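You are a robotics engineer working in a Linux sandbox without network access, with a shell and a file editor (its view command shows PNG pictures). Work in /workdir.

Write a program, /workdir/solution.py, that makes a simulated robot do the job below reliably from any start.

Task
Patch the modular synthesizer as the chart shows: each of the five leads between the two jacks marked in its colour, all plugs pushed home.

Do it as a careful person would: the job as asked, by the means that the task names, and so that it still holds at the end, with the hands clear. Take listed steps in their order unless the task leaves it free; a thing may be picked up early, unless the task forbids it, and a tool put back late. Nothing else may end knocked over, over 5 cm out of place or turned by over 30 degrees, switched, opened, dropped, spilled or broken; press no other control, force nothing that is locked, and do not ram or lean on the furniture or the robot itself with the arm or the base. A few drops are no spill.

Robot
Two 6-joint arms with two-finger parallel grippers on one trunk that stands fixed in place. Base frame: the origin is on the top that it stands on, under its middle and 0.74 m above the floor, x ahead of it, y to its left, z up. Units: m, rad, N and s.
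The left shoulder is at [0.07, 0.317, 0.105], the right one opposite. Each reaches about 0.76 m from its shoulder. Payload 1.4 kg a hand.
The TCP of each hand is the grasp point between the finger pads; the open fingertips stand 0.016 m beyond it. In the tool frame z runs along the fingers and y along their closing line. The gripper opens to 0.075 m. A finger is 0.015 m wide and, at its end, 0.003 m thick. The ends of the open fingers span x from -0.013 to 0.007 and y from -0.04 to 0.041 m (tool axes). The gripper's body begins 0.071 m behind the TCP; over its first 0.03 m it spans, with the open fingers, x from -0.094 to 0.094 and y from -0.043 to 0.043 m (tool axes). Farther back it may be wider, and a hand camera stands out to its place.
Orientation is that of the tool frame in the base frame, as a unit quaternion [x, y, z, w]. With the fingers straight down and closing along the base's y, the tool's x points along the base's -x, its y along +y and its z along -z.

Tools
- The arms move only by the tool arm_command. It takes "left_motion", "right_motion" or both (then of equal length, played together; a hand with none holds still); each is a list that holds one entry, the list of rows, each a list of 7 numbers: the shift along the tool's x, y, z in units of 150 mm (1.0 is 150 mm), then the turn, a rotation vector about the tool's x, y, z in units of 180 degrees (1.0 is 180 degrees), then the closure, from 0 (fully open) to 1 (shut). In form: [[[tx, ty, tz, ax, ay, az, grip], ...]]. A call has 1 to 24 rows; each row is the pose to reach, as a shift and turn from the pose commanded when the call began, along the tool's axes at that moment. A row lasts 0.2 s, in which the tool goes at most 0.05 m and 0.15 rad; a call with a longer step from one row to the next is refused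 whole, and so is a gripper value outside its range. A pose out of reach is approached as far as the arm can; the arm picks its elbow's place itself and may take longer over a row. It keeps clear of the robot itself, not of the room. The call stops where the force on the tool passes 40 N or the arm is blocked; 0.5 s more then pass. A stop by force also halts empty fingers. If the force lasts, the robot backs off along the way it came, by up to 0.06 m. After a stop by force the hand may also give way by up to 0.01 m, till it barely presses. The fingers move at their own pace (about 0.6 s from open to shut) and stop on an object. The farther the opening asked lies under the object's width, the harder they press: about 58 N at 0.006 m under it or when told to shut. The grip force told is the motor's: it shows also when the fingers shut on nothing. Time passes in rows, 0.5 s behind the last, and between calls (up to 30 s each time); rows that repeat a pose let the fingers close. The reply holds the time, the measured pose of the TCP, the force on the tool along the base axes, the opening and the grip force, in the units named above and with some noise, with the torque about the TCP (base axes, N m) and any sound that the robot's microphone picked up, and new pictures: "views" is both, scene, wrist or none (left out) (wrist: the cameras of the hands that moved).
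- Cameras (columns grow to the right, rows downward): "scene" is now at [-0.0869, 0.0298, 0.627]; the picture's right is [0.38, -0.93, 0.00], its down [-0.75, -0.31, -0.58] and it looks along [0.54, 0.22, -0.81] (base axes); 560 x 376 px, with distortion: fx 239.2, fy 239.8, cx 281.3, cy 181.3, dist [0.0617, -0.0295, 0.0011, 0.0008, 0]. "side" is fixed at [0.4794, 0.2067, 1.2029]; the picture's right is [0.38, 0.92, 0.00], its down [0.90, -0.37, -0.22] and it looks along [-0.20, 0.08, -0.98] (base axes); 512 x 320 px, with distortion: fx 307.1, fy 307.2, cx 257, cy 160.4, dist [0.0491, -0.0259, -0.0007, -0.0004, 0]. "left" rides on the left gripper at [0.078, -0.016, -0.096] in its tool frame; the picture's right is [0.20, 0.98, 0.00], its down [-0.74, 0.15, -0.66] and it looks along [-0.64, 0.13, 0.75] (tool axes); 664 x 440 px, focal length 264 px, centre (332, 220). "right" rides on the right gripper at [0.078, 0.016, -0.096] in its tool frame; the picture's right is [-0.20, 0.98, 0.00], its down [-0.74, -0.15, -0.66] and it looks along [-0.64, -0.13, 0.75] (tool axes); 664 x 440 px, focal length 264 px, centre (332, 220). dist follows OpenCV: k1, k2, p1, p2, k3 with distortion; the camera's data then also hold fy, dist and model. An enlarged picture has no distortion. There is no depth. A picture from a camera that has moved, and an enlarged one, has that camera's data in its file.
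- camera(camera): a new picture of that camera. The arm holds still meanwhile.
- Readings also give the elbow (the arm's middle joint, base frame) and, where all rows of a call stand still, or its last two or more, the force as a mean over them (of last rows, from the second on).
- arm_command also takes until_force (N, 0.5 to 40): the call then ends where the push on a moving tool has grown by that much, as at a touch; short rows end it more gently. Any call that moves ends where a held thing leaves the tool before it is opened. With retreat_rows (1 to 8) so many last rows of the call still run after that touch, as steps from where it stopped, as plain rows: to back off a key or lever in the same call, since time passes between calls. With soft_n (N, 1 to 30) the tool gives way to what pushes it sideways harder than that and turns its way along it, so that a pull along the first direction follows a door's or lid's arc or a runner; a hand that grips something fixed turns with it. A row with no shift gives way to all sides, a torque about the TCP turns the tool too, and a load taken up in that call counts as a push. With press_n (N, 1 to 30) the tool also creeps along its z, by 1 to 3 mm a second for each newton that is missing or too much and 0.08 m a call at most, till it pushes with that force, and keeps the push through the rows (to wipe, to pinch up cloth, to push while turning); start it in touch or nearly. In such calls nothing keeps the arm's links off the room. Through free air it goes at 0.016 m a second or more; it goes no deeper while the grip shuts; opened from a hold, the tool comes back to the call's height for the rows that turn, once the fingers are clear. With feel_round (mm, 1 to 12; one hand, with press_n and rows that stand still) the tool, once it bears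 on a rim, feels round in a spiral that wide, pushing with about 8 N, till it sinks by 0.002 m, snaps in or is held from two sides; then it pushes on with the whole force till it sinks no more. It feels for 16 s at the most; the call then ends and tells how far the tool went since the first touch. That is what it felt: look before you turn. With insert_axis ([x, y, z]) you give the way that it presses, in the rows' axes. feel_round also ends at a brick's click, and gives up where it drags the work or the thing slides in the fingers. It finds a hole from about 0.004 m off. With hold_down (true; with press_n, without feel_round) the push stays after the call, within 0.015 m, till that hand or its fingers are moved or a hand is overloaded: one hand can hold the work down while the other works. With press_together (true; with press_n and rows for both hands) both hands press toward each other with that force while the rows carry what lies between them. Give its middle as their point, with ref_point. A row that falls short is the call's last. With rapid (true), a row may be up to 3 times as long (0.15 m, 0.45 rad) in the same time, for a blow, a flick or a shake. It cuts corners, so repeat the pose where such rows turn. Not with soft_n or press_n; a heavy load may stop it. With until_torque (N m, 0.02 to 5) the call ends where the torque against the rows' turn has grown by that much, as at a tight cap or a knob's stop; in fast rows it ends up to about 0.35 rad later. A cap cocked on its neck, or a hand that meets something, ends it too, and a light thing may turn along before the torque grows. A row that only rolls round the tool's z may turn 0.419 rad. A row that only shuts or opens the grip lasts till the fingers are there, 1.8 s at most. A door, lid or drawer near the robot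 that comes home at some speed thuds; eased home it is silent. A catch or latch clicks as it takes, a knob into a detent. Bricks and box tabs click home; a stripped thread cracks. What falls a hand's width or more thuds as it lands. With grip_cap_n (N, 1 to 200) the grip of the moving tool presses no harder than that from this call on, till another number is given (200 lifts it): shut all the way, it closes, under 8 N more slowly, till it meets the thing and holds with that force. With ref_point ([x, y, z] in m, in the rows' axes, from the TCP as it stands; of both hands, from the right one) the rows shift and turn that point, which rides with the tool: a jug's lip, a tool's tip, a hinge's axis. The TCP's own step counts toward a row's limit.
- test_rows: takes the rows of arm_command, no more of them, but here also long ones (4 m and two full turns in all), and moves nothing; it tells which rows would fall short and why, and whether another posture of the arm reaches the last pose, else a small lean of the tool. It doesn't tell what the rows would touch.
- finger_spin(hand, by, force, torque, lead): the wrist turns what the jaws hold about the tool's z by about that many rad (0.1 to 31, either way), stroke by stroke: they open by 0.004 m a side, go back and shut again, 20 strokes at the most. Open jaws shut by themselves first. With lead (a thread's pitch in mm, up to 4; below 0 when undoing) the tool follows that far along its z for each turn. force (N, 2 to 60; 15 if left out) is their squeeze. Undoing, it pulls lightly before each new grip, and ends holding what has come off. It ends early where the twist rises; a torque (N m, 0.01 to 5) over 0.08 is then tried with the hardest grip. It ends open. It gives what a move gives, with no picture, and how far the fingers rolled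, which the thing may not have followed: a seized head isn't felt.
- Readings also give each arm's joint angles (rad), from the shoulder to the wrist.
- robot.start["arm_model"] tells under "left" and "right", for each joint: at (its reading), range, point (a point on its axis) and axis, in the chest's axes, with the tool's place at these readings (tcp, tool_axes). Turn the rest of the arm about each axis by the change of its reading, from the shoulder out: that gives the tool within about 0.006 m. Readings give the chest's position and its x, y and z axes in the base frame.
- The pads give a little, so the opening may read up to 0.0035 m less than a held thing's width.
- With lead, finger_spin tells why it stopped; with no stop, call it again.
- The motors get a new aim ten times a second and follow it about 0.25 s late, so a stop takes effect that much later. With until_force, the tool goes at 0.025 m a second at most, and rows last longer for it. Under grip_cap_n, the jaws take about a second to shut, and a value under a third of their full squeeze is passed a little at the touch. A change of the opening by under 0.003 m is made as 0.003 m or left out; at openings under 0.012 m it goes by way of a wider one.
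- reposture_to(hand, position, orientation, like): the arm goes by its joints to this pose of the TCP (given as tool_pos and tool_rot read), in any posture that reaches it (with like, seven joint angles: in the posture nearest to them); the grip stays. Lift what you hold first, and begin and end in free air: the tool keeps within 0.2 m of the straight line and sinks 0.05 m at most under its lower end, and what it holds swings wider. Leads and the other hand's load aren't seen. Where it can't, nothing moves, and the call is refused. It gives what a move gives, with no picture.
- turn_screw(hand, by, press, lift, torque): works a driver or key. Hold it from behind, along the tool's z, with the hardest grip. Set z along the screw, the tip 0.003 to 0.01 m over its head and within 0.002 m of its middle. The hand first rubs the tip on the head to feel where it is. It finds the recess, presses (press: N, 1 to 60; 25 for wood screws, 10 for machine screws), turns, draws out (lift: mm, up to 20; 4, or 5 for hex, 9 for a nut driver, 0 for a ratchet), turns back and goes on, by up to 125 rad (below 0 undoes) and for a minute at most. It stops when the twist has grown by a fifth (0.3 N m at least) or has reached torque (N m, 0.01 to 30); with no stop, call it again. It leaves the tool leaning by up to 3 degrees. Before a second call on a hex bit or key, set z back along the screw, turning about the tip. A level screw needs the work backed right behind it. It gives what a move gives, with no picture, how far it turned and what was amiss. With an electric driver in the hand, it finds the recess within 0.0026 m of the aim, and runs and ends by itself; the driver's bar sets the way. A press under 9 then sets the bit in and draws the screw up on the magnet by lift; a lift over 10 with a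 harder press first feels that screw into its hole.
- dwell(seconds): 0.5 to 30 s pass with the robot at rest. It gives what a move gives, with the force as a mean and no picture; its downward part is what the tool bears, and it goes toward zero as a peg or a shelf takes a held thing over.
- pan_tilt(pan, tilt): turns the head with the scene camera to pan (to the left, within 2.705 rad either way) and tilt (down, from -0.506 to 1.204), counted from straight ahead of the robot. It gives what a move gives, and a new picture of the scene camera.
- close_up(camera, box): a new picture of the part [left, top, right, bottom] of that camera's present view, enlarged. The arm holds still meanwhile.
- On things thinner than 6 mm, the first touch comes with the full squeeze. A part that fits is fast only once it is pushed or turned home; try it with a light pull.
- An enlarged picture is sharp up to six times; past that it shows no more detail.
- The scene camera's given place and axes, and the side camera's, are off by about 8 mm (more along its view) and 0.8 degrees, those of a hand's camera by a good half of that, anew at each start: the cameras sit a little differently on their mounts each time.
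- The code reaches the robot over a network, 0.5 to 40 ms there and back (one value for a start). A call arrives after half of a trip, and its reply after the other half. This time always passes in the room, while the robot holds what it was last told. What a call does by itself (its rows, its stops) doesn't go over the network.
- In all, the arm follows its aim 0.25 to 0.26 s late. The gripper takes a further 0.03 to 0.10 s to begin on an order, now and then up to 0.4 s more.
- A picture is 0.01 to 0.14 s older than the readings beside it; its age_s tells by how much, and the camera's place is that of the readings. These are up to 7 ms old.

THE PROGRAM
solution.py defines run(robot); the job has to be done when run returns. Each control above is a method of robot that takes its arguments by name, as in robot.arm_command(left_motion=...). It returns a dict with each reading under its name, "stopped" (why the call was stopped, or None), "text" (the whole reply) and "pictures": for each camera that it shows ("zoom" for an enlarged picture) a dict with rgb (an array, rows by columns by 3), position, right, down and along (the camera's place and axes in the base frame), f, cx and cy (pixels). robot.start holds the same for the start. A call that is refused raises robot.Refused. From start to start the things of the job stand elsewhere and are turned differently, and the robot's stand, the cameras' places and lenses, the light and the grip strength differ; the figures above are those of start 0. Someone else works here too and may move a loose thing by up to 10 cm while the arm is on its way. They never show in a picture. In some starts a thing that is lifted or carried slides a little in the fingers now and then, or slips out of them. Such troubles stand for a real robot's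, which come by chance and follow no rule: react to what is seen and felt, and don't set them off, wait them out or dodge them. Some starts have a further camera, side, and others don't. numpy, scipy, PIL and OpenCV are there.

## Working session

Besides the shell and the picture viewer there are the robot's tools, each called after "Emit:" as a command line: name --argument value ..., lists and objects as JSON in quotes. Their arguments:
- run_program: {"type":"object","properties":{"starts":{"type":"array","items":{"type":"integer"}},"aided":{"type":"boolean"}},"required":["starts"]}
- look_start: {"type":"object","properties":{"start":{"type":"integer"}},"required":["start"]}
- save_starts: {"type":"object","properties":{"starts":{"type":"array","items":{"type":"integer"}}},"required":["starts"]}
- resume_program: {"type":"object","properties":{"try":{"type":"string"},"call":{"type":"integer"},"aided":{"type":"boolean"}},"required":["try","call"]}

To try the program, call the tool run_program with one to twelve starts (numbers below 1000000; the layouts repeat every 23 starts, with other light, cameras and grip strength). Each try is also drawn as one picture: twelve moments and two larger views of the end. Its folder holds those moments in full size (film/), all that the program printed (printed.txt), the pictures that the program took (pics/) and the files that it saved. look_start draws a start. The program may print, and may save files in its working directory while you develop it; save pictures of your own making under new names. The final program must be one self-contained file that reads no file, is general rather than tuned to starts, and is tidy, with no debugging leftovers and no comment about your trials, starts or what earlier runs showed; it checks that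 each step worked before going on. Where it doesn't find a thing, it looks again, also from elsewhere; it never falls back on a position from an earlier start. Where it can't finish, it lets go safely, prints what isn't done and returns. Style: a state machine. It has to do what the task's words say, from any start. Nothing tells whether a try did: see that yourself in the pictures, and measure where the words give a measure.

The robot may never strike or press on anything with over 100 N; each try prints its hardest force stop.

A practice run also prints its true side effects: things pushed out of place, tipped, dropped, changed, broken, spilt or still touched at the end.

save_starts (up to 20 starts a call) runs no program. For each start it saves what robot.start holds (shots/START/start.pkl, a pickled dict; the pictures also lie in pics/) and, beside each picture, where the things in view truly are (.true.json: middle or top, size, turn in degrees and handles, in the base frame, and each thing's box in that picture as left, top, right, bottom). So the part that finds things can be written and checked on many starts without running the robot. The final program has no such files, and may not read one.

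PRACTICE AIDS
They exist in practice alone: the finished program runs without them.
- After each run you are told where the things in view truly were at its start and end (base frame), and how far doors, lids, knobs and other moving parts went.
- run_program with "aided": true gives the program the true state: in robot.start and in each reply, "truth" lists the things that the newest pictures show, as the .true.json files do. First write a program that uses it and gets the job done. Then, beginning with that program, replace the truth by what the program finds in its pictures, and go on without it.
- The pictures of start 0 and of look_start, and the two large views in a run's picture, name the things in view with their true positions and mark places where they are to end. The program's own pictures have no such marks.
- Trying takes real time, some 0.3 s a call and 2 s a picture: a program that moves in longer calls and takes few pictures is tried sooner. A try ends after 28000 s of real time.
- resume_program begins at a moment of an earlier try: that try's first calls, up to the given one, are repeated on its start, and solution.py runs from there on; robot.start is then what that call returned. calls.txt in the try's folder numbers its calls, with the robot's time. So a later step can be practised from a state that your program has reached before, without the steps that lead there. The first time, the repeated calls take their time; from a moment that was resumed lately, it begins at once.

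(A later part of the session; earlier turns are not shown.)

```bash
cd /workdir && cat src/f_room.py src/cc_find.py src/b_panel.py
```

```text
# ------------------------------------------------------------------ keeping clear of things

# The hand as spheres in the tool frame: a finger (x, z, radius) and the body (x, y, z, radius).
FINGER = np.array([(0.004, 0.013, 0.003), (-0.010, 0.013, 0.003), (0.003, -0.003, 0.005), (-0.016, -0.003, 0.005),
                   (0.001, -0.028, 0.009), (-0.030, -0.028, 0.009), (0.000, -0.056, 0.013), (-0.048, -0.054, 0.013),
                   (-0.082, -0.072, 0.012)])
BODY = np.array([(x, y, -0.094, 0.023) for x in (-0.012, -0.070) for y in (-0.022, 0.022)]
                + [(-0.044, 0, -0.125, 0.042), (-0.044, 0, -0.166, 0.038)])
TABLE = (np.array([-0.08, -0.38]), np.array([0.53, 0.95]))
BENCH = (np.array([0.508, -0.2, -1.0]), np.array([2.0, 2.0, 0.135]))
KNOB_ROW, CORD_ZONE, CORD_LENGTH, BRUSH = 0.078, 0.13, 0.36, 0.005


def hand_spheres(arm, pose, opening):
    """Centres and radii of the spheres that cover a hand; the eight at the fingertips come first."""
    fingers = [(x, side * (opening / 2 + r), z, r) for x, z, r in FINGER for side in (-1, 1)]
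    camera = [(*arm.mount.p, 0.017), (*(arm.mount.p + BODY[-2, :3]) / 2, 0.012)]
    spheres = np.r_[fingers, BODY, camera]
    return pose.out(spheres[:, :3]), spheres[:, 3]


class Cord:
    """The cord from a hand at `pose` to the lead's other end, which is `fixed` if that plug is seated.

    `winding` is the angle by which it is wound round the fingers.
    """

    def __init__(self, kin, pose, end, fixed, winding):
        self.kin, self.pose, self.end, self.fixed, self.winding = kin, pose, end, fixed, winding

    def moved(self, pose):
        turn = self.kin.facing(pose) - self.kin.facing(self.pose)
        orbit = wrap(bearing(self.end - pose.p) - bearing(self.end - self.pose.p))
        return Cord(self.kin, pose, self.end, self.fixed, self.winding + turn - orbit)

    def strain(self, held):
        """By how much the cord is drawn out beyond a safe length."""
        plug = held.moved(self.pose)
        way = self.end - plug.point(PLUG_LENGTH)
        bends = np.arccos(np.clip([-plug.axis @ unit(way), -unit(way)[2]], -1, 1))
        wound = max(abs(self.winding) - 1.0 - 2.1 * abs(held.axis[0]), 0)
        needed = np.linalg.norm(way) + 0.018 * np.sum(bends - np.sin(bends)) + 0.03 * wound
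        return self.fixed * max(needed - 0.8 * CORD_LENGTH, 0)


class Room:
    """Where the synthesizer, the chart and the seated plugs are, and how far the arms keep from them."""

    def __init__(self, arms):
        self.arms = arms
        self.panel = self.chart = None
        self.seated = {}

    def as_seen(self, panel):
        """The room, with the synthesizer and the chart moved to where a hand sees the panel."""
        room = copy(self)
        room.panel, room.chart = panel, panel * self.panel.inverse() * self.chart
        return room

    def jack_point(self, jack, height=0.0):
        return self.panel.out(jack_place(jack) + UP * height)

    def free_jacks(self):
        return [jack for jack in JACKS if jack not in self.seated]

    def level_at(self, point):
        """The height of what lies under a point."""
        x, y, _ = self.panel.into(point)
        return PANEL_Z if CASE_X[0] < x < CASE_X[1] and abs(y) < CASE_Y and point[2] > PANEL_Z - 0.008 else 0.0

    def chart_distance(self, points):
        return box_distance(self.chart.into(points), [-0.3, -0.216, -0.2], [0.17, 0.216, 0.006])

    def case_distance(self, points):
        return box_distance(self.panel.into(points), [CASE_X[0], -CASE_Y, -1.0], [CASE_X[1], CASE_Y, 0.002])

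    def intrusion(self, plug):
        """How far, and which way, a plug that lies beside the case seems to be inside it."""
        if self.level_at(plug.middle):
            return np.zeros(3)
        ends = np.array([plug.point(SHAFT_LENGTH), plug.point(0.062)])
        normal = unit([(self.case_distance(plug.middle + step) - self.case_distance(plug.middle - step)) * (step[2] == 0)
                       for step in 0.001 * np.eye(3)])
        return -normal * max(BARREL_RADIUS - self.case_distance(ends).min(), 0)

    def cord_distance(self, points):
        """The distance to the space over the panel that the cords of seated plugs may fill."""
        if not self.seated:
            return np.ones(len(points))
        places = np.array([jack_place(jack) for jack in self.seated])
        low, high = places.min(axis=0) - 0.06, places.max(axis=0) + [0.06, 0.06, CORD_ZONE]
        return box_distance(self.panel.into(points), low, high)

    def may_hook(self, arm, pose):
        """Whether the hand's body or camera is so near that the loop of a patched cord could lie over it."""
        points, radii = hand_spheres(arm, pose, 0.0)
        spans = Counter()
        for jack, colour in self.seated.items():
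            spans[colour] += np.linalg.norm(points - self.jack_point(jack, 0.045), axis=1)[-8:] - radii[-8:]
        return any(span.min() < CORD_LENGTH + 0.04 for colour, span in spans.items()
                   if list(self.seated.values()).count(colour) == 2)

    def distance(self, points, ignore=None):
        """The distance to the nearest thing that stands on the table or beside it."""
        distances = [box_distance(points, *BENCH), rod_distance(points, 0 * UP, UP) - 0.04]
        if self.panel is not None:
            local = self.panel.into(points)
            knobs = box_distance(local, [KNOB_ROW - 0.011, -0.135, 0], [KNOB_ROW + 0.011, 0.135, 0.015])
            distances += [knobs, self.chart_distance(points)]
            distances += [rod_distance(local, jack_place(jack), jack_place(jack) + 0.04 * UP) - BARREL_RADIUS
                          for jack in self.seated if jack != ignore]
        return np.min(distances, axis=0)

    def in_sight(self, eye, places, height):
        """Which places lie on the table (height 0) or the panel, with neither chart nor case in front of them."""
        def crosses(frame, low, high):
            a, b = frame.into(eye), frame.into(places)
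            share = a[2] / np.where(b[..., 2] == a[2], 1e-9, a[2] - b[..., 2])
            at = (a + share[..., None] * (b - a))[..., :2]
            return (share > 0) & (share < 1.15) & np.all((at > low) & (at < high), axis=-1)

        on_case = crosses(self.panel, [CASE_X[0], -CASE_Y], [CASE_X[1], CASE_Y])
        if height:
            return on_case
        on_table = np.all((places[..., :2] > TABLE[0]) & (places[..., :2] < TABLE[1]), axis=-1)
        return on_table & ~on_case & ~crosses(self.chart, [-0.13, -0.2], [0.16, 0.2])

    def loose_plugs(self, view, colour, centre, half, known=None):
        """The plugs of a colour that lie about within `half` of `centre`, or near a `known` one; the clearest first."""
        def apart(plug, point):
            return np.linalg.norm(np.cross(point - plug.middle, unit(plug.middle - view.pose.p)))

        plugs = [plug for height in (0.0, PANEL_Z) for plug in
                 lying_plugs(view, colour, centre, half, height, lambda p: self.in_sight(view.pose.p, p, height))]
        if known is not None:
            plugs.append(tracked_plug(view, known, self.level_at(known.middle)))
        standing = [self.jack_point(jack, 0.0175) for jack in self.seated if self.seated[jack] == colour]
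        loose = []
        for plug in sorted(plugs, key=lambda p: -p.score):
            if plug.score > 0.45 and self.case_distance(plug.middle) > -0.02 \
                    and all(apart(plug, point) > 0.022 + 0.015 * plug.axis[2] ** 2 for point in standing) \
                    and all(apart(plug, other.middle) > 0.012 for other in loose):
                loose.append(plug)
        return loose

    def clutter(self, view, colour):
        """Places on the table where a picture shows leads of other colours."""
        places = grid(*(np.arange(low, high, 0.004) for low, high in zip(*TABLE)))
        pixels = view.project(places)
        others = sum(member for other, member in colour_maps(view).items() if other != colour)
        return places[(view.sample(others, pixels) > 0.5) & view.inside(pixels) & self.in_sight(view.pose.p, places, 0)]

    def clearance(self, arm, pose, opening, held=None, touching=False, ignore=None, reach=0.0):
        """The least gap between the arm at this pose and anything else; negative if its slack is less than `reach`.

        `held` is a plug in the tool frame. With `touching`, the fingertips may rest on the table or the panel,
        and brush a side of the case.
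        """
        if arm.kin.slack(pose) < reach:
            return -1.0
        _, elbow, fore, wrist = arm.kin.links(arm.kin.joints(pose))
        motor = wrist + 0.072 * unit(np.cross(wrist - fore, np.cross(UP, wrist - arm.kin.base)))
        points, radii = hand_spheres(arm, pose, opening)
        points, radii = np.r_[points, np.linspace(fore, elbow, 5), [motor]], np.r_[radii, np.full(6, 0.037)]
        if held is not None:
            points = np.r_[points, pose.out([held.tip, held.middle, held.point(PLUG_LENGTH)])]
            radii = np.r_[radii, 0.003, BARREL_RADIUS, 0.003]
        ground = points[:, 2].copy() if self.panel is None else np.minimum(points[:, 2], self.case_distance(points))
        if touching:
            ground[:8] = 1.0 if self.level_at(pose.p) else self.case_distance(points[:8]) + BRUSH
        gaps = [ground, self.distance(points, ignore)]
        for other in self.arms:
            if other is not arm:
                joints = [*other.kin.links(other.kin.joints(other.pose)), other.pose.p]
                gaps += [rod_distance(points, a, b) - 0.08 for a, b in zip(joints, joints[1:])]
        return float((np.min(gaps, axis=0) - radii).min())

    def route(self, arm, goal, held=None, cord=None):
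        """Poses that lead from the arm's aim to the goal with the most room, and the least gap on the way."""
        kin, start = arm.kin, arm.kin.eased(arm.aim, 0.0) or arm.pose

        def raised(pose, height, reach):
            offset = (pose.p - kin.base) * [1, 1, 0]
            p = kin.base + unit(offset) * np.clip(np.linalg.norm(offset), 0.2 * (reach < 1), reach)
            return kin.eased(Pose(p + UP * max(height, pose.p[2]), pose.R), 0.07)

        options = [[]]
        for height in (0.11, 0.16, 0.21, 0.27):
            first, last = raised(start, height, 1.0), raised(goal, height, 1.0)
            options += [[first], [first, last], [first, raised(start, height, 0.27), raised(goal, height, 0.27), last]]
        best = (np.inf, None, -1.0)
        for vias in options:
            if all(via is not None for via in vias):
                path = kin.sweep([start, *vias, goal])
                cost, least, trailing = 0.0, np.inf, cord
                for before, pose in zip([start] + path, path):
                    points, radii = hand_spheres(arm, pose, arm.jaws)
                    swept = np.linalg.norm(points - hand_spheres(arm, before, arm.jaws)[0], axis=1)
                    gap = max(self.clearance(arm, pose, arm.jaws, held), -0.05)
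                    among_cords = np.clip(1 - (self.cord_distance(points) - radii) / 0.02, 0, 2)
                    trailing = trailing and trailing.moved(pose)
                    taut = trailing.strain(held) if trailing else 0.0
                    tight = 600 * max(0.025 - gap, 0) + 8000 * max(0.008 - gap, 0)
                    cost += swept.max() * (1 + tight + 400 * taut) + 6 * (swept * among_cords).max()
                    least = min(least, gap)
                    if cost > best[0]:
                        break
                else:
                    best = (cost, path, least)
        return best[1:]


# ------------------------------------------------------------------ finding the panel

def plug_response(view, colour, frame, xs, ys):
    """How much each place of the frame's plane looks like the foot of a plug of this colour that is home."""
    places = grid(xs, ys)
    across = unit(np.cross(UP, places - frame.into(view.pose.p)))
    response = 0.0
    for height, (aside, weight) in product((0.003, 0.0175, 0.032), ((-0.011, -1), (-0.004, 1), (0, 1), (0.004, 1), (0.011, -1))):
        pixels = view.project(frame.out(places + height * UP + aside * across))
        response += weight / 9 * view.sample(colour_maps(view)[colour], pixels) * view.inside(pixels)
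    return 0.5 * np.maximum(response, 0)


def search_panel(view, guess, jacks, reach, turn, plugs=()):
    """Slide and turn the panel over the picture, about the guess, till it suits most of these jacks' rings and the plugs.

    `plugs` are those that are home, as (jack, colour).
    """
    step, marks = 0.001, [(jack, None) for jack in jacks] + list(plugs)
    xs = np.arange(-ROW_PITCH - reach - 0.04, ROW_PITCH + reach + 0.04, step)
    ys = np.arange(-2 * COLUMN_PITCH - reach - 0.03, 2 * COLUMN_PITCH + reach + 0.03, step)
    responses = {colour: plug_response(view, colour, guess, xs, ys) for _, colour in plugs}
    responses[None] = ring_response(view, whiteness(view), guess, xs, ys)
    n = int(reach / step)
    spreads = {kind: np.pad(ndimage.gaussian_filter(ndimage.maximum_filter(response ** 2, 7), 2), n)
               for kind, response in responses.items()}
    best = (0.0, guess)
    for angle in np.linspace(-turn, turn, 2 * round(turn / 0.025) + 1):
        R, votes = exp_rot(UP * angle), 0.0
        for jack, kind in marks:
            i, j = np.round(((R @ jack_place(jack))[:2] - [xs[0], ys[0]]) / step).astype(int)
            votes += spreads[kind][i:i + 2 * n + 1, j:j + 2 * n + 1] * (1 - 0.25 * abs(angle) / turn)
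        i, j = np.unravel_index(votes.argmax(), votes.shape)
        if votes[i, j] > best[0]:
            best = (votes[i, j], guess * Pose([(i - n) * step, (j - n) * step, 0], R))
    return best[1]


def ring_mark(view, white, panel, jack, window):
    """A jack's place, the pixel of its ring within `window` of there, and the share of the ring that is seen."""
    place, offsets = jack_place(jack), np.arange(-window - 0.012, window + 0.0121, 0.001)
    if view.inside(view.project(panel.out(place)), 4):
        response = ring_response(view, white, panel, place[0] + offsets, place[1] + offsets)[12:-12, 12:-12]
        i, j = np.unravel_index(response.argmax(), response.shape)
        if response[i, j] > 0.1:
            centre, share = ring_centre(view, white, panel, place + [offsets[12 + i], offsets[12 + j], 0])
            if share > 0.45:
                return place, view.project(panel.out(centre)), share
    return None


def plug_mark(view, panel, jack, colour, window):
    """The place of the barrel's middle of a plug that is home, its pixel near there, and what that is worth beside a ring."""
    place = jack_place(jack) + UP * (BARREL_MIDDLE - SHAFT_LENGTH)
    guess = Plug(colour, panel.out(place), -panel.R[:, 2])

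    def prior(plug):
        return np.r_[(plug.axis - guess.axis) / 0.03, (plug.middle - guess.middle) / 0.005]

    if view.inside(view.project(guess.middle), 20):
        plug = fit_plug(view, guess, prior, reaches=(min(window, 0.006), 0.002, 0.0015))
        if plug.score > 0.55:
            return place, view.project(plug.middle), 0.4 * plug.score
    return None


def fit_panel(view, guess, jacks, tilt_doubt, plugs=()):
    """The panel's pose from these jacks' rings and, where few are seen, the plugs; also the jacks that bear it out."""
    white, panel, seen = whiteness(view), guess, {}
    for window in (0.011, 0.005, 0.002):
        marks = {jack: ring_mark(view, white, panel, jack, window) for jack in jacks}
        if sum(map(bool, marks.values())) < 3:
            marks.update({jack: plug_mark(view, panel, jack, colour, window) for jack, colour in plugs})
        marks = {jack: mark for jack, mark in marks.items() if mark}
        if not marks:
            return guess, {}
        places, pixels, weights = map(np.array, zip(*marks.values()))

        def moved(x):
            return guess * Pose(x[:3], exp_rot(x[3:]))

        def misses(x):
            return (view.on_plane(pixels, moved(x), places[:, 2:]) - places)[:, :2]

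        def residuals(x):
            doubts = [0.02, 0.02, 0.01, tilt_doubt, tilt_doubt, 0.1]
            return np.r_[(misses(x) * weights[:, None]).ravel() / 0.0003, x / doubts]

        x = least_squares(residuals, np.zeros(6), loss="soft_l1", x_scale=0.01).x
        x = least_squares(residuals, x, loss="cauchy", f_scale=2.0, x_scale=0.01).x
        panel = moved(x)
        seen = {jack: weight for jack, weight, miss in zip(marks, weights, misses(x)) if np.linalg.norm(miss) < 0.001}
    return (panel, seen) if seen else (guess, {})


# ------------------------------------------------------------------ the synthesizer's panel

COLUMN_PITCH, ROW_PITCH = 0.062, 0.044
PANEL_Z, RING_RADIUS = 0.066, 0.008
CASE_X, CASE_Y = (-0.067, 0.123), 0.167
JACKS = [(column, row) for column in range(5) for row in range(3)]


def jack_place(jack):
    """A jack in the panel's frame: origin at the middle jack, x away from the robot, y to its left."""
    return np.array([(1 - jack[1]) * ROW_PITCH, (2 - jack[0]) * COLUMN_PITCH, 0.0])


JACK_PLACES = np.array([jack_place(jack) for jack in JACKS])


def whiteness(view):
    return np.log(view.rgb.min(axis=2).astype(np.float32) + 12.0)


def ring_response(view, white, frame, xs, ys, size=1.0):
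    """How much each place of the frame's plane looks like a light ring, of `size` jacks, on a dark ground."""
    step = (xs[1] - xs[0]) / size
    pixels = view.project(frame.out(grid(xs, ys)))
    flat = view.sample(white, pixels)
    n = int(0.0115 / step) + 1
    dx, dy = np.mgrid[-n:n + 1, -n:n + 1] * step
    radius, sector = np.hypot(dx, dy), np.floor(np.arctan2(dy, dx) / (np.pi / 4)) % 8
    contrasts = []
    for k in range(8):
        ring = (sector == k) & (radius > 0.0047) & (radius < 0.0074)
        ground = (sector == k) & (radius > 0.0087) & (radius < 0.0108)
        contrasts.append(cv2.filter2D(flat, -1, (ring / ring.sum() - ground / ground.sum()).astype(np.float32)))
    response = np.sort(contrasts, axis=0)[1:4].mean(axis=0)
    return np.clip(response, 0, 0.6) * view.inside(pixels, 2)


def ring_centre(view, white, frame, guess):
    """The middle of the ring near `guess` from its outer edge, and the share of the edge that was seen."""
    angles = np.linspace(0, 2 * np.pi, 48, endpoint=False)
    spokes = np.column_stack([np.cos(angles), np.sin(angles), 0 * angles])
    radii = np.arange(0.0052, 0.0109, 0.00015)
    centre, share = np.array(guess, float), 0.0
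    for _ in range(2):
        pixels = view.project(frame.out(centre + spokes[:, None] * radii[None, :, None]))
        profile = ndimage.gaussian_filter1d(np.exp(view.sample(white, pixels)), 2, axis=1)
        drop = -np.gradient(profile, axis=1)
        weight = np.maximum(drop - 0.6 * drop.max(axis=1, keepdims=True), 0) + 1e-9
        edge = (weight * radii).sum(axis=1) / weight.sum(axis=1)
        good = view.inside(pixels).all(axis=1) & (profile[:, 4] > 1.35 * profile[:, -5])
        basis = np.column_stack([spokes[:, :2], np.ones(len(angles))])
        fit = np.array([0.0, 0.0, RING_RADIUS])
        for band in (0.002, 0.001, 0.0006, 0.0004):
            used = good & (np.abs(edge - basis @ fit) < band)
            if used.sum() < 22:
                return centre, 0.0
            fit = np.linalg.lstsq(basis[used], edge[used], rcond=None)[0]
        if abs(fit[2] - RING_RADIUS) > 0.0012:
            return centre, 0.0
        centre, share = centre + [fit[0], fit[1], 0.0], used.mean()
    return centre, share
```

```bash
cd /workdir && cat src/e_arm.py src/a_geom.py src/d_chart.py
```

```text
# ------------------------------------------------------------------ the arms

FULL_OPENING = 0.075
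# The joints' stiffness in N m/rad, and by what share the links bend beyond what the joints read.
JOINT_STIFFNESS, UNREAD_FLEX = np.array([80.0, 80.0, 80.0, 10.0, 10.0, 10.0]), 0.3
# The spheres (x, y, z, radius) round the left hand that the robot keeps off its own arm.
GUARD_SPHERES = np.array([(0.0744, -0.0194, -0.1431, 0.0572), (-0.029, 0.0, -0.0484, 0.0859)])
# Changes that may bring a pose within reach, the least first: a tilt and a shift outwards, and a twist.
EASINGS = sorted(product(np.radians(np.arange(0, 61, 3)), np.arange(0, 0.07, 0.01), (0.0, -0.15, 0.15)),
                 key=lambda change: change[0] + 12 * change[1] + 4 * abs(change[2]))


class Hitch(Exception):
    """A step did not work out."""


class Snag(Hitch):
    """Something holds back the hand of the arm that is given."""


class Kinematics:
    """Closed-form kinematics of one arm, from the model that the robot gives."""

    def __init__(self, start, side):
        model, used = start["arm_model"][side], [0, 1, 3, 4, 5, 6]
        chest = Pose(start["chest position"], np.transpose(start["chest axes"]))
        self.level = np.array([0, 0, np.pi / 2, 0, np.pi / 2, 0])
        self.range = np.array(model["range"])[used]
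        chain, points, axes = chest, [], []
        for k, angle in zip(used, self.level):
            point, axis = np.array(model["point"][k]), unit(model["axis"][k])
            points.append(chain.out(point))
            axes.append(chain.R @ axis)
            R = exp_rot(axis * (angle - model["at"][k]))
            chain = chain * Pose(point - R @ point, R)
        tool = chain * Pose(model["tcp"], Rotation.from_matrix(np.transpose(model["tool_axes"])).as_matrix())
        wrist = np.array([points[4][0], points[4][1], points[5][2]])
        self.base, self.wrist, self.tool_R = points[0] * [1, 1, 0], tool.into(wrist), tool.R
        self.shoulder = (points[1] - self.base)[[0, 2]]
        self.upper, self.fore = (points[2] - points[1])[[0, 2]], (points[3] - points[2])[[0, 2]]
        self.link = wrist[0] - points[3][0]
        self.signs = np.sign([axes[0][2], 1, 1, 1, axes[4][2], axes[5][0]])
        self.guard = GUARD_SPHERES * [1, 1 if side == "left" else -1, 1, 1]

    def outward(self, point):
        return bearing(np.asarray(point) - self.base)

    def facing(self, pose):
        """The bearing of the hand's camera side, counted without a jump over the wrist's whole range."""
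        outward = self.outward(pose.out(self.wrist))
        return outward + (bearing(pose.R[:, 0]) - outward) % (2 * np.pi)

    def radius(self, point):
        return float(np.hypot(*(point - self.base)[:2]))

    def joints(self, pose):
        """The joint angles for a tool pose, limits not applied; the arm is stretched towards one that is too far."""
        wrist = pose.out(self.wrist) - self.base
        turn = bearing(wrist)
        c, s = np.cos(turn), np.sin(turn)
        R = np.array([[c, s, 0], [-s, c, 0], [0, 0, 1]]) @ pose.R @ self.tool_R.T
        pitch, yaw = np.arctan2(-R[2, 0], R[0, 0]), np.arcsin(np.clip(R[1, 0], -1, 1))
        roll = np.arctan2(-R[1, 2], R[1, 1])
        reach = np.array([np.hypot(*wrist[:2]), wrist[2]]) - self.shoulder \
            - self.link * np.array([np.cos(pitch), -np.sin(pitch)])
        a, b = np.hypot(*self.upper), np.hypot(*self.fore)
        d = np.clip(np.hypot(*reach), abs(a - b) + 0.001, a + b - 0.001)
        reach = d * unit(reach)
        upper = np.arctan2(reach[0], reach[1]) - np.arccos((a * a + d * d - b * b) / (2 * a * d))
        rest = reach - a * np.array([np.sin(upper), np.cos(upper)])
        fore = np.arctan2(rest[0], rest[1]) - np.arctan2(*self.fore)
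        upper -= np.arctan2(*self.upper)
        return self.level + self.signs * [turn, upper, fore - upper, pitch - fore, yaw, roll]

    def links(self, q):
        """The places of shoulder, elbow, the forearm's end and the wrist at these joint angles."""
        turn, *bends = (self.signs * (q - self.level))[:4]
        points = [self.shoulder]
        for (x, z), angle in zip((self.upper, self.fore, (self.link, 0.0)), np.cumsum(bends)):
            c, s = np.cos(angle), np.sin(angle)
            points.append(points[-1] + [c * x + s * z, c * z - s * x])
        return self.base + np.array(points) @ [heading(turn), UP]

    def tool(self, q):
        a = self.signs * (q - self.level)
        R = Rotation.from_euler("ZYZ", [a[0], a[1:4].sum(), a[4]]).as_matrix() @ exp_rot([a[5], 0, 0]) @ self.tool_R
        return Pose(self.links(q)[-1] - R @ self.wrist, R)

    def sweep(self, corners):
        """Poses a few centimetres apart that lead through the corners, by even turns of the joints."""
        joints, path = [self.joints(pose) for pose in corners], []
        for a, b in zip(joints, joints[1:]):
            n = int(np.abs((b - a) * [3, 3, 3, 2, 2, 1]).max() / 0.2) + 1
            path += [self.tool(a + (b - a) * k / n) for k in range(1, n + 1)]
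        return path[:-1] + corners[-1:]

    def slack(self, pose):
        """How far a pose is within reach: rad to a joint's limit, or tenths of a metre to the arm's own body."""
        q = self.joints(pose)
        slack = min((q - self.range[:, 0]).min(), (self.range[:, 1] - q).min())
        if slack < -0.2:
            return float(slack)
        centres, (shoulder, elbow, _, wrist) = pose.out(self.guard[:, :3]), self.links(q)
        if np.linalg.norm(wrist - pose.out(self.wrist)) > 1e-4:
            return -1.0
        gaps = np.minimum(rod_distance(centres, self.base, self.base + 0.075 * UP) - 0.05,
                          rod_distance(centres, shoulder, elbow) - 0.0202) - self.guard[:, 3]
        return float(min(slack, 10 * gaps.min()))

    def eased(self, pose, slack=0.05):
        """The pose, changed as little as it takes to reach it; None if nothing helps."""
        out = heading(self.outward(pose.out(self.wrist)))
        for tilt, shift, twist in EASINGS:
            eased = Pose(pose.p + shift * out, exp_rot(np.cross(out, UP) * tilt) @ pose.R @ exp_rot(UP * twist))
            if self.slack(eased) > slack:
                return eased
        return None

    def loaded(self, pose, point, force):
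        """The command under which the soft joints keep the tool at `pose` while its `point` pushes with `force`."""
        q = self.joints(pose)
        torque = np.array([(self.tool(q + dq).out(point) - pose.out(point)) @ force for dq in 1e-5 * np.eye(6)]) / 1e-5
        return self.tool(q + (1 + UNREAD_FLEX) * torque / JOINT_STIFFNESS)


class Arm:
    """One arm with its hand camera.

    `aim` is the commanded tool pose and `pose` the measured one; `snapped` is set when a plug is heard to snap home.
    `mount` is the camera's pose in the tool frame.
    """

    def __init__(self, robot, side):
        self.robot, self.side = robot, side
        self.kin = Kinematics(robot.start, side)
        self.absorb(robot.start)
        self.aim, self.jaws, self.snapped = self.pose, FULL_OPENING, False
        pictures = robot.start["pictures"]
        self.lens = View((pictures if side in pictures else robot.camera(camera=side)["pictures"])[side])
        self.mount, self.calibrated = self.pose.inverse() * self.lens.pose, False
        self.calibrate(self.lens)

    def calibrate(self, view):
        """Unless it is done, correct the camera's place, and a view's with it, by where that view shows the open fingers."""
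        view.pose = self.mount
        offset = None if self.calibrated else fingers_offset(view, self.opening)
        if offset is not None:
            self.mount, self.calibrated = self.mount.shifted(-offset), True
        view.pose = self.pose * self.mount

    def absorb(self, reply):
        side = self.side
        self.reply = reply
        self.pose = Pose(reply[side + "_tool_pos"], Rotation.from_quat(reply[side + "_tool_rot"]).as_matrix())
        self.opening, self.force = reply[side + "_opening"], float(np.linalg.norm(reply[side + "_contact_force"]))

    def motion(self, poses):
        closure = float(np.clip(1 - self.jaws / FULL_OPENING, 0, 1))
        steps = [self.aim.inverse() * pose for pose in poses]
        return {self.side + "_motion": [[[*map(float, s.p / 0.15), *map(float, log_rot(s.R) / np.pi), closure]
                                         for s in steps]]}

    def reaches(self, poses):
        return "fall short" not in self.robot.test_rows(**self.motion(poses))["text"]

    def follow(self, poses, step=0.025, turn=0.1, hold=0, **options):
        """Go through the poses on straight lines, in rows of at most `step` and `turn`."""
        rows, last = [], self.aim
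        for pose in poses:
            shift, twist = pose.p - last.p, log_rot(last.R.T @ pose.R)
            n = max(1, int(np.ceil(max(np.linalg.norm(shift) / step, np.linalg.norm(twist) / turn))))
            rows += [Pose(last.p + shift * k / n, last.R @ exp_rot(twist * k / n)) for k in range(1, n + 1)]
            last = pose
        rows += [last] * hold
        for k in range(0, len(rows), 24):
            self.absorb(self.robot.arm_command(**self.motion(rows[k:k + 24]), **options))
            self.aim, text = rows[k:k + 24][-1], self.reply["text"]
            self.snapped |= "snap" in text
            if "commanded pose is now the measured" in text:
                reason = self.reply["stopped"]
                self.settle()
                raise Hitch(reason)
            if "out of reach" in text:
                self.settle()
                break

    def settle(self):
        """Command the pose that the arm has, after a call that left its command somewhere else."""
        reply, side, self.aim = self.reply, self.side, self.pose
        with suppress(self.robot.Refused):
            self.absorb(self.robot.reposture_to(hand=side, position=reply[side + "_tool_pos"],
                                                orientation=reply[side + "_tool_rot"], like=reply[side + "_joint angles"]))

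    def go(self, pose, **options):
        self.follow([pose], **options)

    def shift(self, delta, **options):
        self.go(self.aim.shifted(delta), **options)

    def corrected(self, target):
        """The command, moved by what the measured pose lacks of the target."""
        lag = self.aim.p - self.pose.p
        return Pose(target.p + unit(lag) * min(np.linalg.norm(lag), 0.012), target.R @ self.pose.R.T @ self.aim.R)

    def lag(self, direction, point=np.zeros(3)):
        """How far a point of the tool trails its command."""
        return float((self.aim.out(point) - self.pose.out(point)) @ direction)

    def bear(self, rest, point, way, ahead, force):
        """Exert a force along `way` at a point of the tool that is `ahead` of the command `rest`; tells how far it is then."""
        self.go(self.kin.loaded(rest.shifted(way * ahead), point, force * way), step=0.004, turn=0.04)
        return (self.pose.out(point) - rest.out(point)) @ way - UNREAD_FLEX * self.lag(way, point)

    def set_jaws(self, opening, **options):
        self.jaws = opening
        self.go(self.aim, **options)

    def look(self, centre=None, zoom=1.0):
        """A picture of the hand camera, enlarged about a point if one is given."""
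        self.lens.pose = self.pose * self.mount
        if centre is None:
            view = View(self.robot.camera(camera=self.side)["pictures"][self.side])
        else:
            view = enlarge(self.robot, self.side, self.lens, centre, zoom)
        view.pose = self.lens.pose
        return view


def enlarge(robot, camera, lens, centre, zoom):
    half = lens.size / (2.0 * zoom)
    middle = np.clip(lens.project(centre), half, lens.size - half)
    box = [float(v) for v in np.r_[middle - half, middle + half]]
    return View(robot.close_up(camera=camera, box=box)["pictures"]["zoom"])


class Head:
    """The scene camera on its pan and tilt mount."""

    def __init__(self, robot):
        self.robot = robot
        self.lens = View(robot.start["pictures"]["scene"])

    def look(self, centre, radius):
        """An undistorted picture of what lies within `radius` of a point; turns the head if it has to."""
        sight = np.asarray(centre) - self.lens.pose.p
        half = self.lens.f * radius / np.linalg.norm(sight)
        if not self.lens.inside(self.lens.project(centre), min(1.3 * half, 0.4 * self.lens.size[1])):
            tilt = min(np.arctan2(-sight[2], np.hypot(*sight[:2])), 1.2)
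            self.lens = View(self.robot.pan_tilt(pan=bearing(sight), tilt=float(tilt))["pictures"]["scene"])
        return enlarge(self.robot, "scene", self.lens, centre, max(self.lens.size[1] / (2 * half), 1.05))
from collections import Counter
from contextlib import suppress
from copy import copy
from itertools import product, takewhile

import cv2
import numpy as np
from scipy import ndimage
from scipy.optimize import least_squares, minimize
from scipy.spatial.transform import Rotation

UP = np.array([0.0, 0.0, 1.0])


# ------------------------------------------------------------------ geometry

def unit(v):
    v = np.asarray(v, float)
    return v / np.maximum(np.linalg.norm(v, axis=-1, keepdims=True), 1e-12)


def exp_rot(v):
    return Rotation.from_rotvec(v).as_matrix()


def log_rot(R):
    return Rotation.from_matrix(R).as_rotvec()


def heading(angle):
    return np.array([np.cos(angle), np.sin(angle), 0.0])


def bearing(v):
    return float(np.arctan2(v[1], v[0]))


def wrap(angle):
    return (angle + np.pi) % (2 * np.pi) - np.pi


def hand_rot(facing, lean=0.0):
    """Tool pointing down, its camera side towards `facing`, the fingers leant that way by `lean`."""
    h = heading(facing)
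    z = h * np.sin(lean) - UP * np.cos(lean)
    x = h * np.cos(lean) + UP * np.sin(lean)
    return np.column_stack([x, np.cross(z, x), z])


def turn_between(a, b):
    return np.arccos(np.clip((np.sum(a * b, axis=(-2, -1)) - 1) / 2, -1, 1))


def least_rot(a, b):
    """The smallest rotation that takes the direction a to b."""
    return exp_rot(unit(np.cross(a, b)) * np.arccos(np.clip(a @ b, -1, 1)))


def box_distance(points, low, high):
    gap = np.maximum(low - points, points - high)
    return np.linalg.norm(np.maximum(gap, 0), axis=-1) + np.minimum(gap.max(axis=-1), 0)


def rod_distance(points, a, b):
    share = np.clip((points - a) @ (b - a) / max((b - a) @ (b - a), 1e-12), 0, 1)
    return np.linalg.norm(points - a - share[..., None] * (b - a), axis=-1)


class Pose:
    """A rigid frame: origin p and axes in the columns of R."""

    def __init__(self, p, R):
        self.p, self.R = np.array(p, float), np.array(R, float)

    def out(self, local):
        return np.asarray(local, float) @ self.R.T + self.p

    def into(self, points):
        return (np.asarray(points, float) - self.p) @ self.R

    def __mul__(self, other):
        return Pose(self.out(other.p), self.R @ other.R)

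    def inverse(self):
        return Pose(-self.p @ self.R, self.R.T)

    def shifted(self, delta):
        return Pose(self.p + delta, self.R)


class View:
    """An undistorted picture with its pinhole camera."""

    def __init__(self, picture):
        self.rgb = np.ascontiguousarray(picture["rgb"])
        axes = np.column_stack([picture["right"], picture["down"], picture["along"]])
        self.pose = Pose(picture["position"], Rotation.from_matrix(axes).as_matrix())
        self.f = float(picture["f"])
        self.c = np.array([picture["cx"], picture["cy"]], float) - 0.5
        self.size = np.array(self.rgb.shape[1::-1])

    def project(self, points):
        q = self.pose.into(points)
        return self.c + self.f * q[..., :2] / np.maximum(q[..., 2:], 1e-4)

    def rays(self, pixels):
        xy = (np.asarray(pixels, float) - self.c) / self.f
        return np.concatenate([xy, np.ones_like(xy[..., :1])], -1) @ self.pose.R.T

    def on_plane(self, pixels, frame, height=0.0):
        """Where the pixels' rays come to a height over the frame's xy plane, in that frame."""
        o, d = frame.into(self.pose.p), self.rays(pixels) @ frame.R
        return o + d * (height - o[2]) / d[..., 2:]

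    def inside(self, pixels, margin=0):
        return np.all((pixels >= margin) & (pixels <= self.size - 1 - margin), axis=-1)

    def sample(self, image, pixels):
        """The image's values at an array (rows, columns, 2) of pixels."""
        return cv2.remap(image, np.clip(pixels, -1e4, 1e4).astype(np.float32), None, cv2.INTER_LINEAR,
                         borderMode=cv2.BORDER_REPLICATE)


def grid(xs, ys):
    x, y = np.meshgrid(xs, ys, indexing="ij")
    return np.stack([x, y, np.zeros_like(x)], -1)


# ------------------------------------------------------------------ the chart

MARK_PLACES = JACK_PLACES * [0.049 / ROW_PITCH, 0.0745 / COLUMN_PITCH, 0]
CHART_LEAN = np.radians(20)


def chart_frame(panel, ahead=0.0, left=0.0, up=0.0, turn=0.0):
    """A chart standing behind the synthesizer: origin at its middle mark, x up its face, y to the left."""
    R = exp_rot(UP * (bearing(panel.R[:, 0]) + turn)) @ exp_rot([0, CHART_LEAN - np.pi / 2, 0])
    return Pose(panel.out([0.186 + ahead, left, 0.068 + up]), R)


def read_chart(view, panel):
    """The chart's frame and, for each colour, the two jacks marked in it; None if that is not clear."""
    nominal, step = chart_frame(panel), 0.001
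    xs, ys = np.arange(-0.12, 0.12, step), np.arange(-0.34, 0.34, step)
    light = np.log(view.rgb.max(axis=2).astype(np.float32) + 12.0)
    response = ring_response(view, light, nominal, xs, ys, size=1.2)
    wide = ndimage.gaussian_filter(ndimage.maximum_filter(response, 5), 1.5)

    def fit(x, image):
        spots = view.on_plane(view.project(chart_frame(panel, *x).out(MARK_PLACES)), nominal)
        return ndimage.map_coordinates(image, ((spots[:, :2] - [xs[0], ys[0]]) / step).T, order=1)

    smooth = ndimage.gaussian_filter(response, 1.0)
    guesses = [(ahead, left, 0.0, turn) for ahead in np.arange(-0.03, 0.05, 0.006)
               for left in np.arange(-0.12, 0.12, 0.004) for turn in np.arange(-0.15, 0.16, 0.05)]
    x = max(guesses, key=lambda x: fit(x, wide).sum())
    for image in (wide, smooth):
        simplex = x + np.r_[np.zeros((1, 4)), np.diag([0.003, 0.003, 0.003, 0.03])]
        x = minimize(lambda x: -fit(x, image).sum(), x, method="Nelder-Mead", options={"initial_simplex": simplex}).x
    chart = chart_frame(panel, *x)
    patch = grid(*[np.linspace(-0.004, 0.004, 5)] * 2).reshape(-1, 3)
    pixels = view.project(chart.out(MARK_PLACES[:, None] + patch))
    marked = {colour: [jack for jack, share in zip(JACKS, view.sample(member, pixels).mean(axis=1)) if share > 0.5]
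              for colour, member in colour_maps(view).items()}
    if np.sum(fit(x, smooth) > 0.15) < 14 or any(len(jacks) != 2 for jacks in marked.values()):
        return None
    return chart, marked
```

```bash
cd /workdir && cat dbg.py exp/full.py dev.py ed.py build.sh res.sh s2.sh seg.sh pic.py t36.py; ls exp runs
```

```text
np.set_printoptions(precision=4,suppress=True,linewidth=220)
_LOG=open('log.txt','w')
def log(*a):
    print(*a,file=_LOG); _LOG.flush()
def things(r,name): return [t for t in r.get('truth',[]) if t['name']==name]
def extra(a): return [l.replace('hand out of reach, approached as far as the arm can','OOR')[:130] for l in a.reply['text'].split('\n') if not l.startswith(('left_','right_','chest','head ','time','stops so far')) and 'joints allow' not in l]
def say(a,tag=''):
    log('   ',a.side[0],tag,'t%.1f'%a.reply['time'],'p',a.pose.p.round(3),'z',a.pose.R[:,2].round(2),'f%d'%np.degrees(bearing(a.pose.R[:,0])),'err',np.round((a.pose.p-a.aim.p)*1e3,1),'F',np.array(a.reply[a.side+'_contact_force']),'o',a.opening,a.reply[a.side+'_grip_force'],*extra(a))
def true_panel(c,yaw):
    R=exp_rot(UP*np.radians(yaw+90)); return Pose(np.array([c[0],c[1],PANEL_Z])+R@[-0.028,0,0],R)
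def ps(p): return None if p is None else '%s %s ax%s dir%d pitch%d s%.2f'%(p.colour,p.middle.round(4),p.axis.round(2),np.degrees(bearing(p.axis)),np.degrees(pitch_in_hand(p)),p.score)
_N=[0]; _LIMIT=[2000]
class Spy:
    def __init__(s,r): s.r=r; s.start=r.start; s.Refused=r.Refused; s.time=0
    def __getattr__(s,n):
        def f(**k):
            if _N[0]>_LIMIT[0]: raise SystemError('call budget')
            rep=getattr(s.r,n)(**k); _N[0]+=1; s.time=rep.get('time',s.time)
            for c,p in (rep.get('pictures') or {}).items():
                log('      pic call',_N[0],n,k.get('camera',''),*[(t['name'][0],t['centre'],t['tilt']) for t in rep.get('truth',[]) if 'plug' in t['name'] and t['name'].startswith(str(_JOB[0].colour if _JOB else ''))])
            return rep
        return f
_JOB=[]
def _wrap(owner,name,show):
    f=owner[name] if isinstance(owner,dict) else getattr(owner,name)
    def g(*a,**k):
        r=f(*a,**k); show(r,*a,**k); return r
    g.__name__=name
    if isinstance(owner,dict): owner[name]=g
    else: setattr(owner,name,g)
_wrap(Arm,'follow',lambda r,a,*x,**k: say(a,'T' if k.get('turn')==0.145 else ''))
_wrap(Room,'loose_plugs',lambda r,*a,**k: log('      loose',[ps(p) for p in r]))
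_wrap(Room,'route',lambda r,*a,**k: log('      route',r[0] and len(r[0]),'gap %.3f'%r[1],'top %.2f'%max(p.p[2] for p in r[0] or [a[2]])))
_wrap(globals(),'held_plug',lambda r,*a,**k: log('      held',ps(r),'tip',r.tip))
_wrap(globals(),'fit_panel',lambda r,*a,**k: log('      panel',r[0].p,np.degrees(log_rot(r[0].R)).round(1),len(r[1]),*([{k:round(float(v),2) for k,v in r[1].items()}] if len(a[2])==15 and a[3]==0.01 and _JOB[0].room.seated else [])))
_wrap(globals(),'best_drop',lambda r,*a,**k: log('      drop',r and ps(a[2].moved(r))))
_wrap(globals(),'best_pivot',lambda r,*a,**k: log('      pivot',r and (r.spot.round(3),'push',int(np.degrees(bearing(r.push))),'slant',int(np.degrees(r.slant)),np.degrees(r.leans).round(),'L%.3f'%r.length,'strain %.3f w%d'%(a[3].moved(r.pose(0,-0.022)).strain(a[2]),np.degrees(a[3].moved(r.pose(0,-0.022)).winding)))))
_wrap(globals(),'best_stance',lambda r,*a,**k: log('      stance',a[5],'r%.3f'%a[1].kin.radius(a[2].out(jack_place(a[5]))),'pitch%d'%np.degrees(pitch_in_hand(a[3])),'%.2f'%r[0],r[1] is not None and int(np.degrees(bearing(r[1][:,0])))))
_wrap(globals(),'standing_plug',lambda r,*a,**k: log('      standing',a[3],'rise %.4f s%.2f'%(r.rise,r.score)))
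_wrap(Job,'tip_over_jack',lambda r,j: log('      tip',(r*1e3).round(1),'tilt',np.degrees((j.left.pose.R@j.held.axis)@j.panel.R)[:2].round(1),'k%.1f'%(j.farther[2]*1e3)))
_wrap(Arm,'settle',lambda r,a: log('      settle'))
_wrap(globals(),'lookout',lambda r,*a: log('      lookout',a[2].round(2),r and r.p.round(2)))
_wrap(Arm,'reaches',lambda r,*a: r or log('      unreachable'))
_wrap(Job,'choose_grip',lambda r,j,*a,**k: log('      grip',r and (j.grip.arm.side,j.grip.to_insert,j.grip.at,np.round(np.array(j.grip.gaps)*1e3).tolist(),ps(j.grip.plug),j.grip.pose.R[:,2].round(2),int(np.degrees(bearing(j.grip.pose.R[:,0]))))))
import pickle,io,base64,zlib,types
class _P(pickle.Pickler):
    def persistent_id(s,o):
        if isinstance(o,Spy): return 'robot'
        if isinstance(o,type) and globals().get(o.__name__) is o and o.__name__ in _OWN: return o.__name__
        if isinstance(o,np.ndarray) and o.size>50000: return 'big'
_OWN=('Job','Arm','Head','Room','Pose','View','Plug','Kinematics','Cord','Grip')
def snapshot(job,name):
    b=io.BytesIO(); _P(b).dump((job,name,_N[0])); open('state_%d_%s.pkl'%(_N[0],name),'wb').write(b.getvalue())
def restore(robot,blob):
    spy=Spy(robot); spy.time=robot.start.get('time',0)
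    class U(pickle.Unpickler):
        def persistent_load(s,i): return spy if i=='robot' else None if i=='big' else globals()[i]
    job,name,_N[0]=U(io.BytesIO(zlib.decompress(base64.b64decode(blob)))).load(); _JOB[:]=[job]
    for a in job.room.arms: a.__dict__.setdefault('calibrated',False)
    for k in ('shunned_rots','shunned_spots'): job.__dict__.setdefault(k,[])
    return job,getattr(job,name)
def drive(job,state,until=None,hook=None,calls=1500):
    _JOB[:]=[job]; _LIMIT[0]=_N[0]+calls
    while state:
        snapshot(job,state.__name__)
        log('==',state.__name__,job.colour,'call',_N[0],'t%.0f'%job.robot.time)
        name=state.__name__; t0=__import__('time').process_time()
        try: state=state()
        except (Hitch,job.robot.Refused) as e:
            t='SNAG' if isinstance(e,Snag) else str(e).replace('stopped in ','').replace('(left hand)','')
            log('HITCH',t); state=job.after(e)
        t0=__import__('time').process_time()-t0
        if t0>4: log('      cpu %.0f'%t0)
        if hook: hook(job,name)
        if until and until(job,name): break
    print('seated',len(job.room.seated),'home',len(job.home),'hitches',sum(job.hitches.values()))
def peek(job,name):
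    if name=='lift_clear':
        job.head.look(job.room.panel.out([0.03,0,0.04]),0.24)
def jac(kin,q):
    p=kin.tool(q); J=np.zeros((6,6))
    for i in range(6):
        d=kin.tool(q+1e-5*np.eye(6)[i]); J[:,i]=np.r_[d.p-p.p,log_rot(d.R@p.R.T)]/1e-5
    return J
def jlog(a):
    q=np.array(a.reply[a.side+'_joint angles'])[[0,1,3,4,5,6]]; qm=a.kin.joints(a.pose); qc=a.kin.joints(a.aim)
    tau=jac(a.kin,qm).T@np.r_[a.force,a.reply[a.side+'_moment']]
    log('      J dq',((qc-qm)*1e3).round(1),'tau',tau.round(2),'M',a.reply[a.side+'_moment'],'qerr',((q-qm)*1e3).round(0))
_wrap(Job,'meet_case',lambda r,j,p,w: log('      wall %.1f slant %d'%((r.spot-p.spot)@p.push*1e3,np.degrees(r.slant))))
_wrap(Job,'room_near',lambda r,j,a,p: r is j.room or log('      drift',((j.room.panel.into(p)-r.panel.into(p))*1e3).round(0)))
_wrap(globals(),'fingers_offset',lambda r,*a: log('      fingers',r is not None and (r*1e3).round(1)))
_wrap(globals(),'caught_cords',lambda r,*a: log('      cords',[(int(np.degrees(bearing(w))),round(float(w[2]),1),int(np.degrees(bearing(n)))) for p,w,n in r]))
def run(robot):
    job=Job(Spy(robot)); drive(job,job.survey,hook=peek,until=lambda j,n: sum(j.hitches.values())>=14 or j.setbacks>12,calls=2400)
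import glob,json,time,pickle,sys
for _f in sorted(glob.glob('/workdir/src/*.py')): exec(compile(open(_f).read(),_f,'exec'))
from util import load,save
from mont import mont
def V(f): return View(load(f))
def true_panel(c,yaw):
    R=exp_rot(UP*np.radians(yaw+90)); return Pose(np.array([c[0],c[1],PANEL_Z])+R@[-0.028,0,0],R)
def draw(v,plugs,im=None):
    im=v.rgb.copy() if im is None else im
    for p in plugs:
        fr=p.frame(v.pose.p)
        for o in (BARREL,SHAFT,BOOT):
            h=silhouette(v,fr,o,10)[3]
            cv2.polylines(im,[np.round(h*8).astype(np.int32)],True,(0,255,255),1,cv2.LINE_AA,3)
        u=v.project(p.middle); cv2.putText(im,'%.2f'%p.score,(int(u[0])+12,int(u[1])),0,0.4,(255,255,255),1)
    return im
def truth(s):
    T={}
    for f in sorted(glob.glob('/workdir/shots/%d/pics/*.true.json'%s)):
        d=json.load(open(f))
        for t in (d if isinstance(d,list) else d.get('things',d)): T[(t['name'],tuple(t['centre']))]=t
    return list(T.values())
def start_of(s):
    class R: start=pickle.load(open('/workdir/shots/%d/start.pkl'%s,'rb'))
    return R
def panel_of(s):
    t=[t for k in range(s%23,40,23) for t in truth(k) if 'synth' in t['name']]; return true_panel(t[0]['centre'],t[0]['yaw']) if t else None
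def ps(p): return None if p is None else '%s %s tilt%d dir%d pitch%.1f s%.2f'%(p.colour,p.middle.round(4),np.degrees(np.arccos(-p.axis[2])),np.degrees(bearing(p.axis)),np.degrees(pitch_in_hand(p)),p.score)
def room_of(s,panel=None):
    R=start_of(s); room=Room([Arm(R,'left'),Arm(R,'right')]); room.panel=panel or panel_of(s); room.chart=chart_frame(room.panel); return room
np.set_printoptions(precision=4,suppress=True,linewidth=200)
def snap(run,call,name='*'):
    f=sorted(glob.glob('/workdir/runs/%s/state_%s_%s.pkl'%(run,call,name)),key=__import__('os').path.getmtime)[-1]
    class U(pickle.Unpickler):
        def persistent_load(s,i): return None if i in('robot','big') else globals()[i]
    return U(open(f,'rb')).load()[0]
def sub(f,a,b,n=1):
    f='/workdir/src/'+f+'.py' if '.' not in f else f
    s=open(f).read(); assert s.count(a)>=1,(f,a)
    assert n==0 or s.count(a)==n,(f,a,s.count(a))
    open(f,'w').write(s.replace(a,b))
def cut(f,a,b,new):
    f='/workdir/src/'+f+'.py' if '.' not in f else f
    s=open(f).read(); i=s.index(a); j=s.index(b,i) if b else len(s); open(f,'w').write(s[:i]+new+s[j:])
#!/bin/bash
# build.sh [exp]  -> solution.py
cd /workdir
if [ -n "$1" ]; then cat src/*.py dbg.py exp/$1.py > solution.py; else cat src/*.py > solution.py; fi
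python3 -m py_compile solution.py
#!/bin/bash
# res.sh RUN CALL EXP : build solution.py that resumes from a snapshot (variable BLOB)
cd /workdir
cat src/*.py dbg.py > solution.py
python3 -c "
import glob,zlib,base64
f=sorted(glob.glob('runs/$1/state_$2_*.pkl'),key=lambda f:__import__('os').path.getmtime(f))[-1]; import sys; print(f,file=sys.stderr)
print('BLOB=%r'%base64.b64encode(zlib.compress(open(f,'rb').read())))" >> solution.py
cat exp/$3.py >> solution.py
python3 -m py_compile solution.py
#!/bin/bash
./st.sh $1 | sed 's/search://g; s/appr clos/ac/g; s/alig ente regr pres lift/OK/g; s/ carr / /g; s/reco lift/rl/g' | tr '\n' ' ' | sed 's/ \+/ /g'; echo
#!/bin/bash
# seg.sh RUN FROM TO : log between state headers with these call numbers
./lg.sh $1 | awk -v a=$2 -v b=$3 '/^==/{f=($5>=a&&$5<b)} f' | grep -v "${X:-route\|pic call}"
# pic.py cols scale RUN:call[,call..] ...  -> v/a.png with the first picture at or after each call
import sys,glob,re,cv2,os
from mont import mont
def table(run):
    calls=[int(m.group(1)) for m in re.finditer(r'pic call (\d+)',open('runs/%s/log.txt'%run).read())]
    files=sorted((f for f in glob.glob('runs/%s/pics/*.png'%run) if not os.path.basename(f).startswith('000')),key=lambda f:int(os.path.basename(f).split('_')[0]))
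    if len(calls)!=len(files): print('mismatch',len(calls),len(files)); files=files[-len(calls):]
    return list(zip(calls,files))
if __name__=='__main__':
    ims=[]
    for a in sys.argv[3:]:
        run,cs=a.split(':'); T=table(run)
        for c in cs.split(','):
            k,f=next((k,f) for k,f in T if k>=int(c)); i=cv2.imread(f); print(k,f)
            cv2.putText(i,'%s c%d'%(run[-7:],k),(3,22),0,0.8,(0,255,255),2); ims.append(i)
    cv2.imwrite('v/a.png',mont(ims,int(sys.argv[1]),float(sys.argv[2])))
exec(open('dev.py').read())
import re,os
from pic import table
from multiprocessing import Pool
def one(a):
    run,call,name,f=a
    j=snap(run,call,name); room=j.room; v=V(f)
    plugs=[(k,room.seated[k]) for k in j.home]; jacks=room.free_jacks()
    t=time.process_time()
    g=search_panel(v,room.panel,jacks,0.025,0.15,plugs); p,s=fit_panel(v,g,jacks,0.1,plugs); t=time.process_time()-t
    g0=search_panel(v,room.panel,jacks,0.025,0.15); p0,s0=fit_panel(v,g0,jacks,0.1)
    g1=search_panel(v,room.panel,[],0.025,0.15,plugs); p1,s1=fit_panel(v,g1,[],0.1,plugs)
    J=jack_place(j.jack); e=lambda q:(p.into(q.out(J))-J)*1e3
    tilt=lambda q: np.degrees(np.arccos(min(1,q.R[:,2]@p.R[:,2])))
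    return '%s %4d %-8s home%d rings%d all%d plugs%d | old %s %.1f | plugs %s %.1f cpu%.1f'%(run[-2:],call,name,len(plugs),len(s0),len(s),len(s1),e(p0).round(1),tilt(p0),e(p1).round(1),tilt(p1),t)
jobs=[]
for run in sys.argv[1:]:
    T=table(run)
    for f in sorted(glob.glob('runs/%s/state_*'%run),key=lambda f:int(f.split('state_')[1].split('_')[0])):
        call,name=f.split('state_')[1][:-4].split('_',1); call=int(call)
        if name in('revisit','take_aim') and len(snap(run,call,name).home)>=5:
            pic=next(p for k,p in T if k>call and p.endswith('left.png'))
            jobs.append((run,call,name,pic))
with Pool(4) as P: print('\n'.join(P.map(one,jobs)))
exp:
e1.py
e2.py
e3.py
e4.py
e5.py
e6.py
e7.py
fc.py
feel1.py
first.py
full.py
hook1.py
pa.py
pb.py
pc.py
piv3.py
pr.py
rest.py
short.py
sync1.py
tr.py
two.py

runs:
003_start0
004_start0
005_start2
006_start2
007_start2
008_start2
009_start2
010_start2
011_start2
012_start0
012_start1
012_start10
012_start12
012_start18
012_start3
012_start5
012_start8
013_start0
013_start2
014_start2
015_start2
016_start2
017_start2
018_start0
019_start0
020_start0
020_start2
021_start0
021_start2
021_start3
021_start5
022_start2
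023_start3
024_start0
025_start5
026_start5
027_start0
027_start2
027_start3
027_start5
028_start5
029_start5
030_start1
030_start10
030_start11
030_start4
030_start6
030_start7
030_start8
030_start9
031_start4
032_start4
032_start9
033_start10
033_start13
033_start14
033_start19
033_start4
033_start8
034_start23
034_start24
034_start25
034_start26
034_start28
034_start29
034_start30
034_start32
035_start23
036_start23
```

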